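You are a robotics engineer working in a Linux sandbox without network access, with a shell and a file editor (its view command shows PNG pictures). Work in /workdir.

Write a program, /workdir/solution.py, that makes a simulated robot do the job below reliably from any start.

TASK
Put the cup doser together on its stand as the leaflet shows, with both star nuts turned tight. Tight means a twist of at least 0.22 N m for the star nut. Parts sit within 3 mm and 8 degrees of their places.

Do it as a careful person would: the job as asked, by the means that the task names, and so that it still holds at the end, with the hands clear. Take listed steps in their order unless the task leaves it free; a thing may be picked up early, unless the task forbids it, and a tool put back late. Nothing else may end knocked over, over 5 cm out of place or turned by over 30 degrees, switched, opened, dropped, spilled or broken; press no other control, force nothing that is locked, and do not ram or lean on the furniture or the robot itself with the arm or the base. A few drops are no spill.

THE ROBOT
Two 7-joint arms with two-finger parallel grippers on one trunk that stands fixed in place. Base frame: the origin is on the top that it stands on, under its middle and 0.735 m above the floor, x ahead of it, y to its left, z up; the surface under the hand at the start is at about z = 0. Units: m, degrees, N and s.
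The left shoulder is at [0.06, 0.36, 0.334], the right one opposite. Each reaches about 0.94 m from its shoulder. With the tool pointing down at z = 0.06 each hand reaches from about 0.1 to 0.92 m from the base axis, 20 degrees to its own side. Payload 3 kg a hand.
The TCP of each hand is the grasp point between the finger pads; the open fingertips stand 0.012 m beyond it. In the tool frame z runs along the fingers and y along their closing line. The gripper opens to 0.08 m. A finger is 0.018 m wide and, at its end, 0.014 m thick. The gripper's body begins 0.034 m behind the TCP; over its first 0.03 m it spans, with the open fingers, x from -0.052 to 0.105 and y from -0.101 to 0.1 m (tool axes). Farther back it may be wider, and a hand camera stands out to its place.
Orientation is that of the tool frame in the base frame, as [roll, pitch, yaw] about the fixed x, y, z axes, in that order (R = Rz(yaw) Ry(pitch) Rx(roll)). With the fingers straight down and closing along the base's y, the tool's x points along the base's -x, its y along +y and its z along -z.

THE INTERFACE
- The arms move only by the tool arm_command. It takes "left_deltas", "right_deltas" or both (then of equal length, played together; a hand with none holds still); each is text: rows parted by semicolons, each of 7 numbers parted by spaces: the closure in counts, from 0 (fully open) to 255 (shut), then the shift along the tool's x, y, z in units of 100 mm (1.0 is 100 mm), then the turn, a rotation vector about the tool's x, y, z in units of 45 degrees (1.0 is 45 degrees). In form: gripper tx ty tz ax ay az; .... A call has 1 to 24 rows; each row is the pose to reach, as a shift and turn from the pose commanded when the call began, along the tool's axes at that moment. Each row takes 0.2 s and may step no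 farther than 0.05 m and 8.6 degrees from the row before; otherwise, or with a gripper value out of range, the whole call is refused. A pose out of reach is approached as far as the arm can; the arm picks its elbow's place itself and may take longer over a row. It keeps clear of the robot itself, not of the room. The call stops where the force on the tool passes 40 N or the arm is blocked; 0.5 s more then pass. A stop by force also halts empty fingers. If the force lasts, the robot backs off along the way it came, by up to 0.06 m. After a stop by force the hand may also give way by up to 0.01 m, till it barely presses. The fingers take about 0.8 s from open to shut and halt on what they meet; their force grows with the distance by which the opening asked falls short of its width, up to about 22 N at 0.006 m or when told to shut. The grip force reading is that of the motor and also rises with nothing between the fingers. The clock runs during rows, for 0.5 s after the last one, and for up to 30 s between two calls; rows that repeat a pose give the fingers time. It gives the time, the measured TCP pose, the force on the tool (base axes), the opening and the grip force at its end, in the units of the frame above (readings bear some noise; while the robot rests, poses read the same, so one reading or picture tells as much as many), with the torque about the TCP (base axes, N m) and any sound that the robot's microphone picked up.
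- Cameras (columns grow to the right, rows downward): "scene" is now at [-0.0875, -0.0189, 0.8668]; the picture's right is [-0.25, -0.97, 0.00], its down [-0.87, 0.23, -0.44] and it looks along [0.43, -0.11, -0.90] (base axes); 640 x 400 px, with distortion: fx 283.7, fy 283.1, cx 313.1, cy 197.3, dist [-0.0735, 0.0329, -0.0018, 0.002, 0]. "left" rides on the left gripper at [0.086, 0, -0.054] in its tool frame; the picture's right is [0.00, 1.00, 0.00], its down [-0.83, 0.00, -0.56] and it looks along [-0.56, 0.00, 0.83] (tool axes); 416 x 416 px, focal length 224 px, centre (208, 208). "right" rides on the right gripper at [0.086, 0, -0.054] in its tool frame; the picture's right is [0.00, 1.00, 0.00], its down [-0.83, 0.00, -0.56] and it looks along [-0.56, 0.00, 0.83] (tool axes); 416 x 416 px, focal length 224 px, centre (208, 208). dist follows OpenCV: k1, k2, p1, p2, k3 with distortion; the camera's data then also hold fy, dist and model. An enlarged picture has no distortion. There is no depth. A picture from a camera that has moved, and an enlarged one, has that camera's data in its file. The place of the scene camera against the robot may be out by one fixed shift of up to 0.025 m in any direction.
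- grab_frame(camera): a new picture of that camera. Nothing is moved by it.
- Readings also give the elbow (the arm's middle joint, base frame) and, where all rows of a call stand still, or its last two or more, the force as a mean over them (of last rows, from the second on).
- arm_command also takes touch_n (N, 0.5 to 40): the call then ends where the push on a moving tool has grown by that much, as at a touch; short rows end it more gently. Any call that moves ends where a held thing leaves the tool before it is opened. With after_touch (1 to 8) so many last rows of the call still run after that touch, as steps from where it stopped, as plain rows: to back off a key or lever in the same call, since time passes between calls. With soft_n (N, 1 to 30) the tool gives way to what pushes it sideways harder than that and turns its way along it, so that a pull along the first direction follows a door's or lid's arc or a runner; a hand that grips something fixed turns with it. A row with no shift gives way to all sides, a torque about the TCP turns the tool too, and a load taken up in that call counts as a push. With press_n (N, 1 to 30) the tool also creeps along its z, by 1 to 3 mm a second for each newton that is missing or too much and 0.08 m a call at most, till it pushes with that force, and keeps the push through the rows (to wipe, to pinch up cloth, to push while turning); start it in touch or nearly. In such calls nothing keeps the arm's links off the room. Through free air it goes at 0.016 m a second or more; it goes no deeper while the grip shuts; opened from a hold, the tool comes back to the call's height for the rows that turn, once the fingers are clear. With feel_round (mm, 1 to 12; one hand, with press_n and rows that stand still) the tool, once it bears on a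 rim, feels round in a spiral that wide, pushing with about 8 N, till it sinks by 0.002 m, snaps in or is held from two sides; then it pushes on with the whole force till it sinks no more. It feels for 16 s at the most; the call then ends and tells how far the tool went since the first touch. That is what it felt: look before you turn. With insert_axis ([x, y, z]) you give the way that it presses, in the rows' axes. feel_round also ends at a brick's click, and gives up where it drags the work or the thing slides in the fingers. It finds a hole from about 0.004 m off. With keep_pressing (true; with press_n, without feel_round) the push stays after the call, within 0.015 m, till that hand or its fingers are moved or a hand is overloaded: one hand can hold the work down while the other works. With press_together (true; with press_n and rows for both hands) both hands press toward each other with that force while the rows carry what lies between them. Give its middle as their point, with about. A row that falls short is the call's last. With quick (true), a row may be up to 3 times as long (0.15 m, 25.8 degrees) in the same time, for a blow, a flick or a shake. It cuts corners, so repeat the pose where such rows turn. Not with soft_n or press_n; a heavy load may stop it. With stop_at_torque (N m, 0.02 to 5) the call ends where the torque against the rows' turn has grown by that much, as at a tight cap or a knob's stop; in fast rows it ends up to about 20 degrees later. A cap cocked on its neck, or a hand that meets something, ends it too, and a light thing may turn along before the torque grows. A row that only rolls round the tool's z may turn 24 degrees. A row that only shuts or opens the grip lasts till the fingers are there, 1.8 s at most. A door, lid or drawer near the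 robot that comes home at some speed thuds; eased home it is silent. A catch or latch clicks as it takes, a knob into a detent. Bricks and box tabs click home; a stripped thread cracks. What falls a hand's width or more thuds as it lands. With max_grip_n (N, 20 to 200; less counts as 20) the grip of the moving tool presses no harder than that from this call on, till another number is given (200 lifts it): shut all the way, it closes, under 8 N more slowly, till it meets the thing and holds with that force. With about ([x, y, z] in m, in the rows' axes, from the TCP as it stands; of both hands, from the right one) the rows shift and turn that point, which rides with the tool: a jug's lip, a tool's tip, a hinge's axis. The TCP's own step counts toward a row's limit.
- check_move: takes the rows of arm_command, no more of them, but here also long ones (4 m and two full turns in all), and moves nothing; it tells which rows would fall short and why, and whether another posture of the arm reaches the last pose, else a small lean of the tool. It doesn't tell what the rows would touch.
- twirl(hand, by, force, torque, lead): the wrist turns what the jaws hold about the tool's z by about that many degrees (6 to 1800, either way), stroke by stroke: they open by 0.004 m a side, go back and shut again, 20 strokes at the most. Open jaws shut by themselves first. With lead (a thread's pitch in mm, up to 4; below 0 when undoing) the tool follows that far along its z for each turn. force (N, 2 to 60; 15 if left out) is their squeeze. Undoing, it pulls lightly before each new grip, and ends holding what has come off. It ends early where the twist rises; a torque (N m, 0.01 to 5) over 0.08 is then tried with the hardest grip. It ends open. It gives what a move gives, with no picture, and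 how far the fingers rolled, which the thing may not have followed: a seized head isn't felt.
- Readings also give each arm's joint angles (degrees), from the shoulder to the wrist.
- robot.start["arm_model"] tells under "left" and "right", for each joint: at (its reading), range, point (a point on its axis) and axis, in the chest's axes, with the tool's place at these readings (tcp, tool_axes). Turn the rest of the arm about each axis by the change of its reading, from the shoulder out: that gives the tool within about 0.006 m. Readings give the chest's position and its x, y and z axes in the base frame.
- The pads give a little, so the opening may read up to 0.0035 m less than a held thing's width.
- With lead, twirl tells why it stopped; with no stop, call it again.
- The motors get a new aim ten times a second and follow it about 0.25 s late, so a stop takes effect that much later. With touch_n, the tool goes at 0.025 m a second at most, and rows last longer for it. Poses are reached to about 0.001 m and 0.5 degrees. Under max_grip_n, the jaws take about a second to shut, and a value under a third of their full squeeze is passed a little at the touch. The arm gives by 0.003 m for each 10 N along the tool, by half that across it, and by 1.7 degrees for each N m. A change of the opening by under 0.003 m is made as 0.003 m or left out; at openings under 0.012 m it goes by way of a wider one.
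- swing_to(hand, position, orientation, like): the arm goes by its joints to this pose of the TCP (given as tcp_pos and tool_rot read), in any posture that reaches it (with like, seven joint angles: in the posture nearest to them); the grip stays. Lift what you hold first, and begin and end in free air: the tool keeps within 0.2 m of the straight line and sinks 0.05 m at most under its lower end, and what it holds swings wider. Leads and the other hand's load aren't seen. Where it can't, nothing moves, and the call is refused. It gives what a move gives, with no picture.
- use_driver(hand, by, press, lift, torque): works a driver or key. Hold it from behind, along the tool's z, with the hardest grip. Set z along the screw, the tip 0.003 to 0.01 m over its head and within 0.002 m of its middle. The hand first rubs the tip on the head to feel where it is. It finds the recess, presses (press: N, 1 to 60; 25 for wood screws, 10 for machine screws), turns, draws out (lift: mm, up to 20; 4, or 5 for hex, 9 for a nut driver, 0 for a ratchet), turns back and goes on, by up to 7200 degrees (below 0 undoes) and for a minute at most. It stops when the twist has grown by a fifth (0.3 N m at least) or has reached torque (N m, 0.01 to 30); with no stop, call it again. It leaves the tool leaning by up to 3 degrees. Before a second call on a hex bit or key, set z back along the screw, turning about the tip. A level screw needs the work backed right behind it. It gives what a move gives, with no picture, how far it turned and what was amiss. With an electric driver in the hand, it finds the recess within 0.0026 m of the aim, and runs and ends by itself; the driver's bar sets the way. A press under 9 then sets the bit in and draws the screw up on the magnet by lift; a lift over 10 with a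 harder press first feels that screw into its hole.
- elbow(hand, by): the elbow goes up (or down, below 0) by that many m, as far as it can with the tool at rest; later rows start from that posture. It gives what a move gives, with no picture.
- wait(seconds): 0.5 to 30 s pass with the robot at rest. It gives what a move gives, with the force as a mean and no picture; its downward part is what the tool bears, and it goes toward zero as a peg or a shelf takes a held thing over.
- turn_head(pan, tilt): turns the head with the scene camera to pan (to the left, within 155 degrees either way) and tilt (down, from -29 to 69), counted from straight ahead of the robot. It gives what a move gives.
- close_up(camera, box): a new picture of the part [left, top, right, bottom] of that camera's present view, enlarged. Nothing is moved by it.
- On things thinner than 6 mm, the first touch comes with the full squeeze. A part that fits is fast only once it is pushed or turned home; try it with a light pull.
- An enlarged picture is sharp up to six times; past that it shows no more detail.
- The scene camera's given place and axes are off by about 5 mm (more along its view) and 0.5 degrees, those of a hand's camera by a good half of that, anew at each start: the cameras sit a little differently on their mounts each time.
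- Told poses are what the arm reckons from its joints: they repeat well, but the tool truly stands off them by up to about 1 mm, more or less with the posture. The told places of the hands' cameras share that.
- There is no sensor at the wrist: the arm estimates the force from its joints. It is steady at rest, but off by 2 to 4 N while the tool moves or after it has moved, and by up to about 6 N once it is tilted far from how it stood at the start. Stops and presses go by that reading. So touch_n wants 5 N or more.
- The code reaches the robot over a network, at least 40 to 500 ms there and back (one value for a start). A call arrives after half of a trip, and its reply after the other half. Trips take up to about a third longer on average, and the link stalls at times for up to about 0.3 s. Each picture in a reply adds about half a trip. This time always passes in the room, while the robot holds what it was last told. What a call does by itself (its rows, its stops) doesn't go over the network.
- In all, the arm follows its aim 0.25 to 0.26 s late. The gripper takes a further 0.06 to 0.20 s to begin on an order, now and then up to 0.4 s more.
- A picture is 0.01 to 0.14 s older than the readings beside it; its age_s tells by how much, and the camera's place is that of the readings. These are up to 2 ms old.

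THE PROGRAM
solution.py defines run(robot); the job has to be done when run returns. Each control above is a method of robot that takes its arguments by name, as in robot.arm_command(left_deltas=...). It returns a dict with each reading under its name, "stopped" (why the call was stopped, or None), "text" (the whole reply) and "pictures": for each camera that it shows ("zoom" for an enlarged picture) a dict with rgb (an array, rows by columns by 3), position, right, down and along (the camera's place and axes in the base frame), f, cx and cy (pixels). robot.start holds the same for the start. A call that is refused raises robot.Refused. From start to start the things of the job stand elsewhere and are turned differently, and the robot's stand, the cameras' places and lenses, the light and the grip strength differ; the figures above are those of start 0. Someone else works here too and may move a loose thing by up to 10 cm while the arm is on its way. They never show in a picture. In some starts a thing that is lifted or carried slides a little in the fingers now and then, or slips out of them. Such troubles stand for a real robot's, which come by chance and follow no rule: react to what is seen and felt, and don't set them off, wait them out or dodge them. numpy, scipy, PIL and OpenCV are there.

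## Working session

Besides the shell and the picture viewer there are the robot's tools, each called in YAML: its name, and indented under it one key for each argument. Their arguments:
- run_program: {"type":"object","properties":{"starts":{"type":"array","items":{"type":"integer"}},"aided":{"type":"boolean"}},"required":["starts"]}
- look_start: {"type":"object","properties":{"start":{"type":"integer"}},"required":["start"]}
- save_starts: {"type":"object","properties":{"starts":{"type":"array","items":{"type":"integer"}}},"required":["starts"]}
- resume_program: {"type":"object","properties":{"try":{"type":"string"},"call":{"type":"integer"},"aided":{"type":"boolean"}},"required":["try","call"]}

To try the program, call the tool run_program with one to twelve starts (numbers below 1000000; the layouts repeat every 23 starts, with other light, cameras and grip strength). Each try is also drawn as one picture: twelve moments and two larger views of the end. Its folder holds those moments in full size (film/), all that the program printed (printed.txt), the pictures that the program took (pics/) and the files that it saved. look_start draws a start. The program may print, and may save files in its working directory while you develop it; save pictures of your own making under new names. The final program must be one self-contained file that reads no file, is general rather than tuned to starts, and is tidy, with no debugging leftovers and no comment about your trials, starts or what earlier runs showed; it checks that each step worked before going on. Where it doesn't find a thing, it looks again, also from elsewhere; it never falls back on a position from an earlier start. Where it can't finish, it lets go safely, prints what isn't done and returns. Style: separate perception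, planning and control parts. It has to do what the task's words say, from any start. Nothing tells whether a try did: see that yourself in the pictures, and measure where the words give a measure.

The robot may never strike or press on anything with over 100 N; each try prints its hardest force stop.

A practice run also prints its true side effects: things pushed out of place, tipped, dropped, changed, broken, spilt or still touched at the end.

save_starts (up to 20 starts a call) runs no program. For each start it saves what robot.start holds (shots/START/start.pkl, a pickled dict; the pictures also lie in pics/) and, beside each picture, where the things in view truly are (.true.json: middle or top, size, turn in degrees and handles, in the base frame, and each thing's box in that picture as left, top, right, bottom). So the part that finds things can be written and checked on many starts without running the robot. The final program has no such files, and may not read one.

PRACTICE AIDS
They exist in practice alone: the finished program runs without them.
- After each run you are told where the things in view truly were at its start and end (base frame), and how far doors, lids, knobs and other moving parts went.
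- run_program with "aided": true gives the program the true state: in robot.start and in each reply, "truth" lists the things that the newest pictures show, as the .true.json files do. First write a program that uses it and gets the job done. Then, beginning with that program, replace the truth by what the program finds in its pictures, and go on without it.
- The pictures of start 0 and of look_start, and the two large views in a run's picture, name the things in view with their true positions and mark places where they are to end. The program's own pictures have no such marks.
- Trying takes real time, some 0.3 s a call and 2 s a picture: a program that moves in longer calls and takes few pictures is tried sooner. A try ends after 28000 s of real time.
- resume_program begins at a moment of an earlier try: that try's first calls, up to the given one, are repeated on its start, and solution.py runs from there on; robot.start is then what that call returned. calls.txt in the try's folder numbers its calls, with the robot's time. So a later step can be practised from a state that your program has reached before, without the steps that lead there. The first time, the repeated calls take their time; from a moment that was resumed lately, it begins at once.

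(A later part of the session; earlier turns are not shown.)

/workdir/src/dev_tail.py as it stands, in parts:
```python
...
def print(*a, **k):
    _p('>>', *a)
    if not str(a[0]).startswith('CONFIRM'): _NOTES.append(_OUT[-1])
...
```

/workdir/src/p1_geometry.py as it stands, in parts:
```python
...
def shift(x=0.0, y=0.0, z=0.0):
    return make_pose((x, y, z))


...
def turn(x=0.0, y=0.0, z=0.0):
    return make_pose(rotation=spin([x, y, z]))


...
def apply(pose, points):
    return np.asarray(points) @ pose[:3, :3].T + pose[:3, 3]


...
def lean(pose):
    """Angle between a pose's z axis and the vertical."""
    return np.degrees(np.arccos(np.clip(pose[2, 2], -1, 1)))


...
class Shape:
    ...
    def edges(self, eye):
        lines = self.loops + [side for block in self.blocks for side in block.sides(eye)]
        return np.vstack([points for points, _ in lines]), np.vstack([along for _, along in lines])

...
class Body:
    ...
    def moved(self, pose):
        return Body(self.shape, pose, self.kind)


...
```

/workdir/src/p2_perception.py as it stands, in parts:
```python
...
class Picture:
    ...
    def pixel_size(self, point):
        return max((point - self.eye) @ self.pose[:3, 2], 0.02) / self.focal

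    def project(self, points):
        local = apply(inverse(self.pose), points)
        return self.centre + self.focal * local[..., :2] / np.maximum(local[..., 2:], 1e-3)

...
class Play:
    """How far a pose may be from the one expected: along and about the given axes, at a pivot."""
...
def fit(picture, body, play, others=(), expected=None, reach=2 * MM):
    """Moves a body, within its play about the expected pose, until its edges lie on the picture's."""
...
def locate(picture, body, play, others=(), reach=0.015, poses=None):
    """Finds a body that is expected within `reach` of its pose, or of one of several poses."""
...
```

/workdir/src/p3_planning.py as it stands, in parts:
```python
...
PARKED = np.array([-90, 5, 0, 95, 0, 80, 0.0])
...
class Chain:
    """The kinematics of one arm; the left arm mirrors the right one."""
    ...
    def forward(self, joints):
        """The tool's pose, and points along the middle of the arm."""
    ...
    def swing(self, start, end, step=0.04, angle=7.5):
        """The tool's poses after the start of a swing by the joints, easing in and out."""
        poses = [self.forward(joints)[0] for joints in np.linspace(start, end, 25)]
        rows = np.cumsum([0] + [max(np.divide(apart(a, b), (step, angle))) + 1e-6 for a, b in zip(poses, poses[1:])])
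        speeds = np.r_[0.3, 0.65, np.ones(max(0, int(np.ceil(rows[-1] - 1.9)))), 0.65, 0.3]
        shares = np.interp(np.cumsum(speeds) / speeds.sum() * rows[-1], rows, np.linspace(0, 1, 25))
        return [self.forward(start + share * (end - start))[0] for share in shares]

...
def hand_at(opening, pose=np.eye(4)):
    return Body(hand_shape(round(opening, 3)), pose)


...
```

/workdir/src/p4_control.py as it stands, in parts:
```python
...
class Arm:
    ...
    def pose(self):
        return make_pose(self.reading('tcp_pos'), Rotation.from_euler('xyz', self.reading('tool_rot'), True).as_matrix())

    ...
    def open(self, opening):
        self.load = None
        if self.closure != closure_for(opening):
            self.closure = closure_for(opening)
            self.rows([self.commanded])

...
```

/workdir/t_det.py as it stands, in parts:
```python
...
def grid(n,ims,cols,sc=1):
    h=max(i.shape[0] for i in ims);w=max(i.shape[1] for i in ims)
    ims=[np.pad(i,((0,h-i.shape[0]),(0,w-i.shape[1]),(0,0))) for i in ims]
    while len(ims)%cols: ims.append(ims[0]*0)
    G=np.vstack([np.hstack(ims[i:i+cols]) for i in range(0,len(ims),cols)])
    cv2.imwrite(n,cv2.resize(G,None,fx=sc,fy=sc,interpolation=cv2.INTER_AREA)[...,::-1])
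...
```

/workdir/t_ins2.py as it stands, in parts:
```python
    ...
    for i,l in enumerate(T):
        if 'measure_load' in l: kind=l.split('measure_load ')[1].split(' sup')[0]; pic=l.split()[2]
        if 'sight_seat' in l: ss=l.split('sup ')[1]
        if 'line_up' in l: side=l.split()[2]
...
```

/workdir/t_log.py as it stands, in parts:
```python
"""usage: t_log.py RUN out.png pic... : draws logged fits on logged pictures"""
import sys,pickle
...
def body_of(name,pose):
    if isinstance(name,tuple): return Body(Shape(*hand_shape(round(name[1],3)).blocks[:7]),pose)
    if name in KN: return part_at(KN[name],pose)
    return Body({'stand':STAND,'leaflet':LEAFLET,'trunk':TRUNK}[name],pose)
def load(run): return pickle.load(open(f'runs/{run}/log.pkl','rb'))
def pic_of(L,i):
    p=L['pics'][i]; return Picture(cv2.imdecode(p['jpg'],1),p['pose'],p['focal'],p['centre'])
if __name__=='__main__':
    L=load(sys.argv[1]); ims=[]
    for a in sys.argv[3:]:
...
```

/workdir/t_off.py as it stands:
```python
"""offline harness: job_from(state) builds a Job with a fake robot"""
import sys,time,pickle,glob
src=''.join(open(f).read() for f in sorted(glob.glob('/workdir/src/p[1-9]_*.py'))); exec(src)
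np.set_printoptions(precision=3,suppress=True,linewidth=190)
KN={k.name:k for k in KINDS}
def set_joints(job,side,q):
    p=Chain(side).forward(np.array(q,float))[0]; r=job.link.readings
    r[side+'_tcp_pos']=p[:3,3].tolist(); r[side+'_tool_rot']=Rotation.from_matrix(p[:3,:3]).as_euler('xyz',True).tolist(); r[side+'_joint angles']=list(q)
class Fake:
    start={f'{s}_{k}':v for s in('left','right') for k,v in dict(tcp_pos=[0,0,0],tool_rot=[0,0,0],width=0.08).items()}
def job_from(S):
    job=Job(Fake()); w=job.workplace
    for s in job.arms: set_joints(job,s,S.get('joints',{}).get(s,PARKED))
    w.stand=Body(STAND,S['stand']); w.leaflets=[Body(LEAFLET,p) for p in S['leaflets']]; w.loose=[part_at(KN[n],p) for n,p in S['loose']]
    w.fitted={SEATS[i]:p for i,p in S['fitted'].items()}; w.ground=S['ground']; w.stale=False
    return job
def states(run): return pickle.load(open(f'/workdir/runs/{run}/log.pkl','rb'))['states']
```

```bash
cd /workdir && ls shots/0 shots/0/pics | head -20; python3 - <<'E'
import json,glob
seen={}
for f in glob.glob('/workdir/shots/*/pics/*.true.json'):
    J=json.load(open(f))
    T=J if isinstance(J,list) else J.get('things',J)
    for t in (T if isinstance(T,list) else T.values()):
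        n=t.get('name')
        if n not in seen: seen[n]=t
for n,t in seen.items(): print({k:v for k,v in t.items() if k!='box'})
E
```

```text
shots/0:
pics
start.pkl

shots/0/pics:
000_left.json
000_left.png
000_left.true.json
000_right.json
000_right.png
000_right.true.json
000_scene.json
000_scene.png
000_scene.true.json
{'name': 'thrust ring', 'centre': [0.022, 0.219, 0.005], 'size': [0.044, 0.044, 0.01], 'yaw': 47.0, 'tilt': 0, 'foot_top_z': [0.0, 0.01]}
{'name': 'cup disc', 'centre': [0.351, 0.269, 0.013], 'size': [0.156, 0.156, 0.026], 'yaw': -76.0, 'tilt': 0, 'foot_top_z': [0.0, 0.026]}
{'name': 'dose spacer', 'centre': [0.003, -0.121, 0.007], 'size': [0.042, 0.042, 0.014], 'yaw': 58.0, 'tilt': 0, 'foot_top_z': [0.0, 0.014]}
{'name': 'liner disc', 'centre': [0.295, -0.254, 0.013], 'size': [0.156, 0.156, 0.026], 'yaw': -83.0, 'tilt': 0, 'foot_top_z': [0.0, 0.026]}
{'name': 'dosing cup', 'centre': [0.175, 0.144, 0.019], 'size': [0.037, 0.037, 0.038], 'yaw': -59.0, 'tilt': 0, 'foot_top_z': [0.0, 0.039]}
{'name': 'cup liner', 'centre': [0.2, -0.091, 0.02], 'size': [0.034, 0.032, 0.04], 'yaw': 156.0, 'tilt': 0, 'foot_top_z': [0.0, 0.04]}
{'name': 'post sleeve', 'centre': [0.656, -0.376, 0.036], 'size': [0.03, 0.03, 0.071], 'yaw': 76.0, 'tilt': 0, 'foot_top_z': [0.0, 0.071]}
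{'name': 'leaf scraper', 'centre': [0.533, -0.255, 0.01], 'size': [0.093, 0.03, 0.02], 'yaw': -61.0, 'tilt': 0, 'foot_top_z': [0.0, 0.02]}
{'name': 'star nut', 'centre': [0.232, -0.246, 0.011], 'size': [0.04, 0.034, 0.022], 'yaw': -172.0, 'tilt': 0, 'foot_top_z': [0.0, 0.022]}
```

```bash
cd /workdir && cat > t_cup.py <<'E'
exec(open('t_log.py').read().split("if __name__=='__main__':\n    L=load")[0])
ims=[]
for run,i in [a.split(':') for a in sys.argv[1:]]:
    L=load(run); i=int(i); pic=pic_of(L,i)
    F=[f for f in L['fits'] if f['pic']==i]
    cup=[f for f in F if f['caller']=='measure_load'][0]; seat=[f for f in F if f['caller']=='sight_seat'][-1]
    b=body_of(cup['name'],cup['pose']); d=body_of(seat['name'],seat['pose'])
    c=pic.project(apply(b.pose,(0,0,0.006))); sc=4; h=75,100
    u0,v0=int(c[0]-100),int(c[1]-85)
    crop=cv2.resize(pic.rgb[max(v0,0):v0+130,u0:u0+200],None,fx=sc,fy=sc,interpolation=cv2.INTER_CUBIC); v0=max(v0,0)
    for body,col,oth in ((b,(255,0,255),[]),(d,(255,255,0),[])):
        P,_,_=pic.edges(body,oth)
        for u in pic.project(P): cv2.circle(crop,tuple((((u-(u0,v0)+.5)*sc-.5)*8).astype(int)),12,col,-1,cv2.LINE_AA,3)
    cv2.putText(crop,f'{run} {i} px {pic.pixel_size(b.pose[:3,3])*1000:.2f}mm dz {(b.pose[2,3]-d.pose[2,3])*1000-6:.1f}',(5,20),0,0.7,(255,255,0),2)
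    ims.append(crop)
grid('v/a.png',ims,2,1)
E
python3 t_cup.py 021_start3:48 021_start0:46 020_start9:83 017_start5:80
```

```text
(no output)
```

View /workdir/v/a.png

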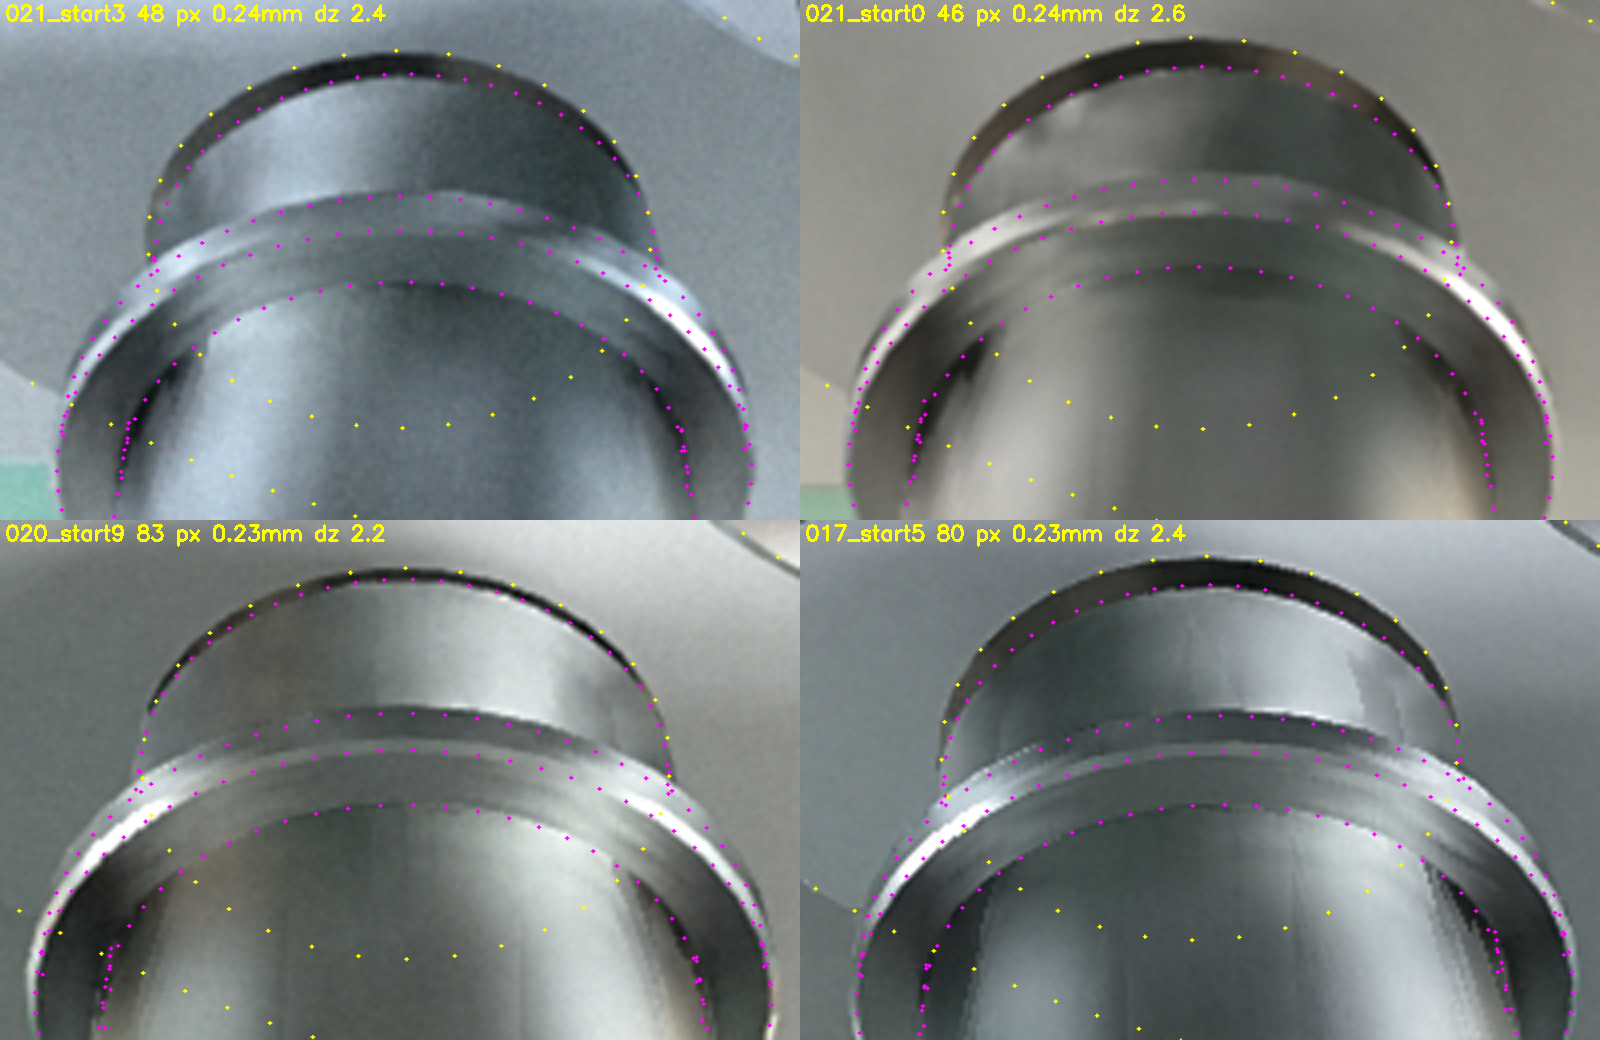

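```bash
cd /workdir && sed -n '/\[492\] >>/,$p' runs/021_start3/dev.txt | grep "discover\|>>\|relocate\|====" | sed -e "s/'cup liner [^']*',\? \?//g; s/'liner disc[^']*', //; s/'scraper[^']*', //; s/'dose spacer[^']*', //; s/real=.*//" | cut -c1-250 | head -50; python3 t_log.py 021_start3 v/a.png 80r 81r 88r 89r
```

```text
[492] >> Trying again: the dosing cup slipped out of the fingers.
[492] fit_part ==== 6 dosing cup t=835.9 
[506]   discover [79, 80, 81, 82, 83, 84, 85, 86] ['star nut [0.211, 0.232]', 'dosing cup [0.333, 0.411]', 'dosing cup [0.49, 0.067] lean 99', 'dosing cup [0.611, 0.826] lean 99'] missing ['star nut']
[510]   discover [87] [] missing ['star nut']
[517]   discover [88] ['star nut [0.239, 0.497]'] missing []
[517] relocate dosing cup [0.333, 0.411] t=895.0 
[522]   discover [89] [] missing ['star nut']
[570] fit_part ==== 7 dosing cup t=982.3 
[585]   discover [97, 98, 99, 100, 101, 102, 103, 104] ['star nut [0.211, 0.232]', 'dosing cup [0.49, 0.067] lean 99', 'dosing cup [0.611, 0.826] lean 99'] missing ['star nut']
[589]   discover [105] [] missing ['star nut']
[596]   discover [106] ['star nut [0.239, 0.496]'] missing []
[596] relocate dosing cup [0.611, 0.826] lean 99 t=1041.0 
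[602]   discover [107] ['dosing cup [-0.125, 0.483] lean 99'] missing []
[602] >> Trying again: the dosing cup is no longer where it was.
[602] fit_part ==== 7 dosing cup t=1051.3 
[602] relocate dosing cup [-0.125, 0.483] lean 99 t=1051.3 
[610]   discover [108] [] missing ['dosing cup']
[610] >> Trying again: the dosing cup is no longer where it was.
[611] fit_part ==== 7 dosing cup t=1079.6 
[622]   discover [109, 110, 111, 112, 113, 114, 115, 116] ['star nut [0.211, 0.232]', 'dosing cup [0.49, 0.067] lean 99', 'dosing cup [0.758, 0.824] lean 99'] missing ['star nut']
[626]   discover [117] [] missing ['star nut']
[633]   discover [118] ['star nut [0.238, 0.498]'] missing []
[633] relocate dosing cup [0.758, 0.824] lean 99 t=1131.3 
[638]   discover [119] [] missing ['dosing cup']
[638] >> Trying again: the dosing cup is no longer where it was.
[638] fit_part ==== 7 dosing cup t=1140.8 
[651]   discover [120, 121, 122, 123, 124, 125, 126, 127] ['star nut [0.211, 0.232]', 'dosing cup [0.49, 0.067] lean 99'] missing ['dosing cup', 'star nut']
[655]   discover [128] [] missing ['dosing cup', 'star nut']
[662]   discover [129] ['star nut [0.238, 0.497]'] missing ['dosing cup']
[669]   discover [130] [] missing ['dosing cup']
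[673]   discover [131] [] missing ['dosing cup']
[688]   discover [132] [] missing ['dosing cup']
[697]   discover [133] [] missing ['dosing cup']
[704]   discover [134] ['dosing cup [0.312, 0.666] lean 99'] missing []
[704] relocate dosing cup [0.312, 0.666] lean 99 t=1306.0 
[715]   discover [135] [] missing ['dosing cup']
[715] >> Trying again: the dosing cup is no longer where it was.
[716] fit_part ==== 7 dosing cup t=1331.6 
[732]   discover [136, 137, 138, 139, 140, 141, 142, 143] ['star nut [0.211, 0.232]', 'dosing cup [0.49, 0.067] lean 99'] missing ['dosing cup', 'star nut']
[736]   discover [144] [] missing ['dosing cup', 'star nut']
[743]   discover [145] ['dosing cup [0.237, 0.498]'] missing ['star nut']
[750]   discover [146] ['star nut [0.144, 0.055]'] missing []
[750] relocate dosing cup [0.237, 0.498] t=1410.3 
[805] fit_part ==== 8 dosing cup t=1503.7 
[805] >> Trying again: the dosing cup cannot be gripped where it lies.
[805] fit_part ==== 8 dosing cup t=1503.7 
[805] >> Trying again: the dosing cup cannot be gripped where it lies.
[805] fit_part ==== 8 dosing cup t=1503.7 
[805] >> Trying again: the dosing cup cannot be gripped where it lies.
[805] fit_part ==== 8 dosing cup t=1503.7 
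```

View /workdir/v/a.png

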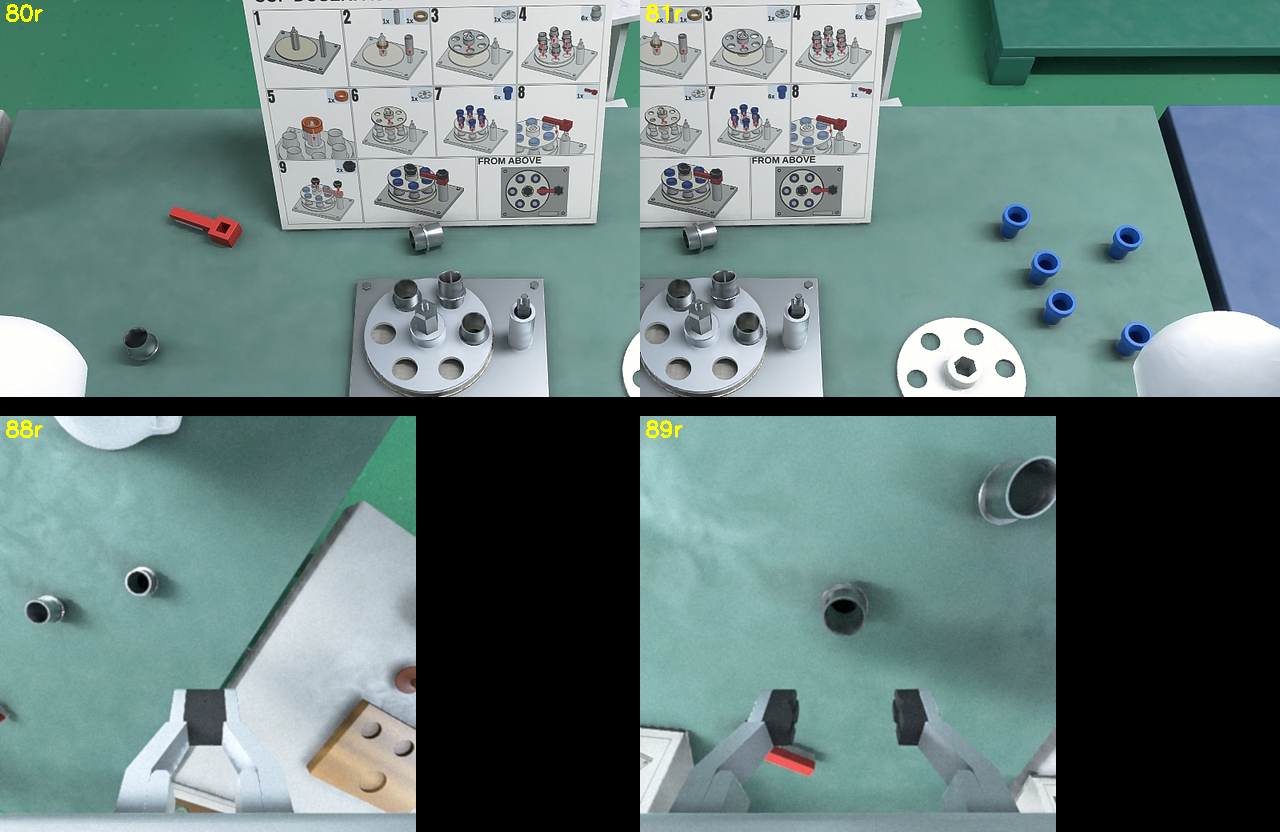

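```bash
cd /workdir && cp -r src src_021 && cat > t_flip.py <<'E'
exec(open('t_log.py').read().split("if __name__=='__main__':\n    L=load")[0])
np.set_printoptions(precision=2,suppress=True,linewidth=200)
def flipped(b): return b.moved(b.pose@shift(z=b.shape.height)@turn(y=180))
R={}
for run in ('017_start8','021_start0','020_start7','021_start3'):
    L=load(run); done=set()
    for f in L['fits']:
        if f['caller'] in('measure_load','review','grip') and f['name'] in('dosing cup','star nut','cup liner') and f['support']>0.42 and (f['pic'],f['name']) not in done and lean(f['pose'])<20:
            done.add((f['pic'],f['name']))
            if len(R.get((f['caller'],f['name']),[]))>=(40 if f['name']=='dosing cup' else 14): continue
            pic=pic_of(L,f['pic']); b=body_of(f['name'],f['pose']); o=[body_of(*x) for x in f['others']]; play=Play(**f['play'])
            m=fit(pic,flipped(b),play,o) if f['caller']=='measure_load' else locate(pic,flipped(b),play,o,0.008)
            R.setdefault((f['caller'],f['name']),[]).append(f['support']-m.support)
for k,v in R.items(): print(k,np.sort(v))
E
python3 t_flip.py
python3 - <<'E'
exec(open('/workdir/t_off.py').read())
print('parked',Chain('left').forward(PARKED)[0][:3,3])
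for s in range(12):
    S=pickle.load(open(f'/workdir/shots/{s}/start.pkl','rb'))
    out=[]
    for side in('left','right'):
        q=np.array(S[side+'_joint angles']); c=Chain(side)
        zs=[apply(p,hand_at(0.08).surface)[:,2].min() for p in c.swing(q,PARKED)]
        out.append((np.round(S[side+'_tcp_pos'],2).tolist(),round(min(zs),3)))
    print(s,out)
E
```

```text
('review', 'dosing cup') [-0.02 -0.    0.02  0.02  0.03  0.03  0.05  0.05  0.07  0.07  0.07  0.07  0.07  0.07  0.08  0.08  0.08  0.08  0.08  0.09  0.09  0.1   0.1   0.1   0.1   0.1   0.1   0.11  0.11  0.14  0.14  0.15  0.15
  0.16  0.2 ]
('grip', 'dosing cup') [0.01 0.04 0.08 0.09 0.11 0.12 0.18 0.18 0.19 0.19 0.2  0.2  0.2  0.21 0.21 0.23 0.25 0.26 0.26 0.26 0.27 0.27 0.29 0.29 0.3  0.31 0.33 0.34]
('measure_load', 'dosing cup') [0.03 0.11 0.11 0.11 0.12 0.12 0.13 0.13 0.14 0.14 0.14 0.14 0.14 0.15 0.15 0.15 0.16 0.16 0.16 0.16 0.17 0.17 0.17 0.17 0.18 0.18 0.19 0.19 0.19 0.19 0.19 0.19 0.19 0.2  0.2  0.2  0.21 0.21 0.21
 0.21]
('review', 'star nut') [0.13 0.16 0.18 0.2  0.2  0.22 0.23 0.24 0.25 0.31 0.32 0.32 0.36 0.38]
('review', 'cup liner') [0.22 0.36 0.38 0.4  0.41 0.41 0.41 0.42 0.44 0.45 0.46 0.46 0.46 0.48]
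('grip', 'cup liner') [0.22 0.43 0.44 0.46 0.46 0.47 0.47 0.48 0.49 0.5  0.51 0.51 0.53 0.54]
('measure_load', 'cup liner') [0.22 0.43 0.45 0.45 0.46 0.46 0.47 0.5  0.53 0.54 0.55 0.55 0.57 0.64]
('grip', 'star nut') [0.35 0.48 0.5  0.5  0.51 0.52 0.52 0.52 0.52 0.54 0.54 0.55 0.58 0.58]
('measure_load', 'star nut') [0.26 0.31 0.32 0.32 0.33 0.37 0.37 0.39 0.42 0.43 0.46 0.47 0.5  0.51]
parked [0.06  0.95  0.449]
0 [([0.52, 0.2, 0.3], np.float64(0.286)), ([0.52, -0.23, 0.39], np.float64(0.381))]
1 [([0.56, 0.07, 0.32], np.float64(0.313)), ([0.4, -0.43, 0.35], np.float64(0.345))]
2 [([0.55, 0.39, 0.38], np.float64(0.366)), ([0.53, -0.12, 0.36], np.float64(0.347))]
3 [([0.33, 0.46, 0.36], np.float64(0.356)), ([0.48, 0.0, 0.35], np.float64(0.342))]
4 [([0.38, 0.49, 0.4], np.float64(0.39)), ([0.58, -0.0, 0.34], np.float64(0.333))]
5 [([0.32, 0.5, 0.36], np.float64(0.358)), ([0.55, 0.1, 0.32], np.float64(0.312))]
6 [([0.44, 0.5, 0.33], np.float64(0.323)), ([0.55, 0.08, 0.34], np.float64(0.329))]
7 [([0.32, 0.44, 0.32], np.float64(0.316)), ([0.55, 0.05, 0.37], np.float64(0.358))]
8 [([0.62, 0.28, 0.36], np.float64(0.349)), ([0.6, -0.25, 0.31], np.float64(0.299))]
9 [([0.49, 0.02, 0.4], np.float64(0.387)), ([0.39, -0.33, 0.31], np.float64(0.303))]
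10 [([0.54, 0.12, 0.3], np.float64(0.293)), ([0.44, -0.31, 0.33], np.float64(0.323))]
11 [([0.46, 0.33, 0.3], np.float64(0.29)), ([0.5, -0.12, 0.36], np.float64(0.347))]
```

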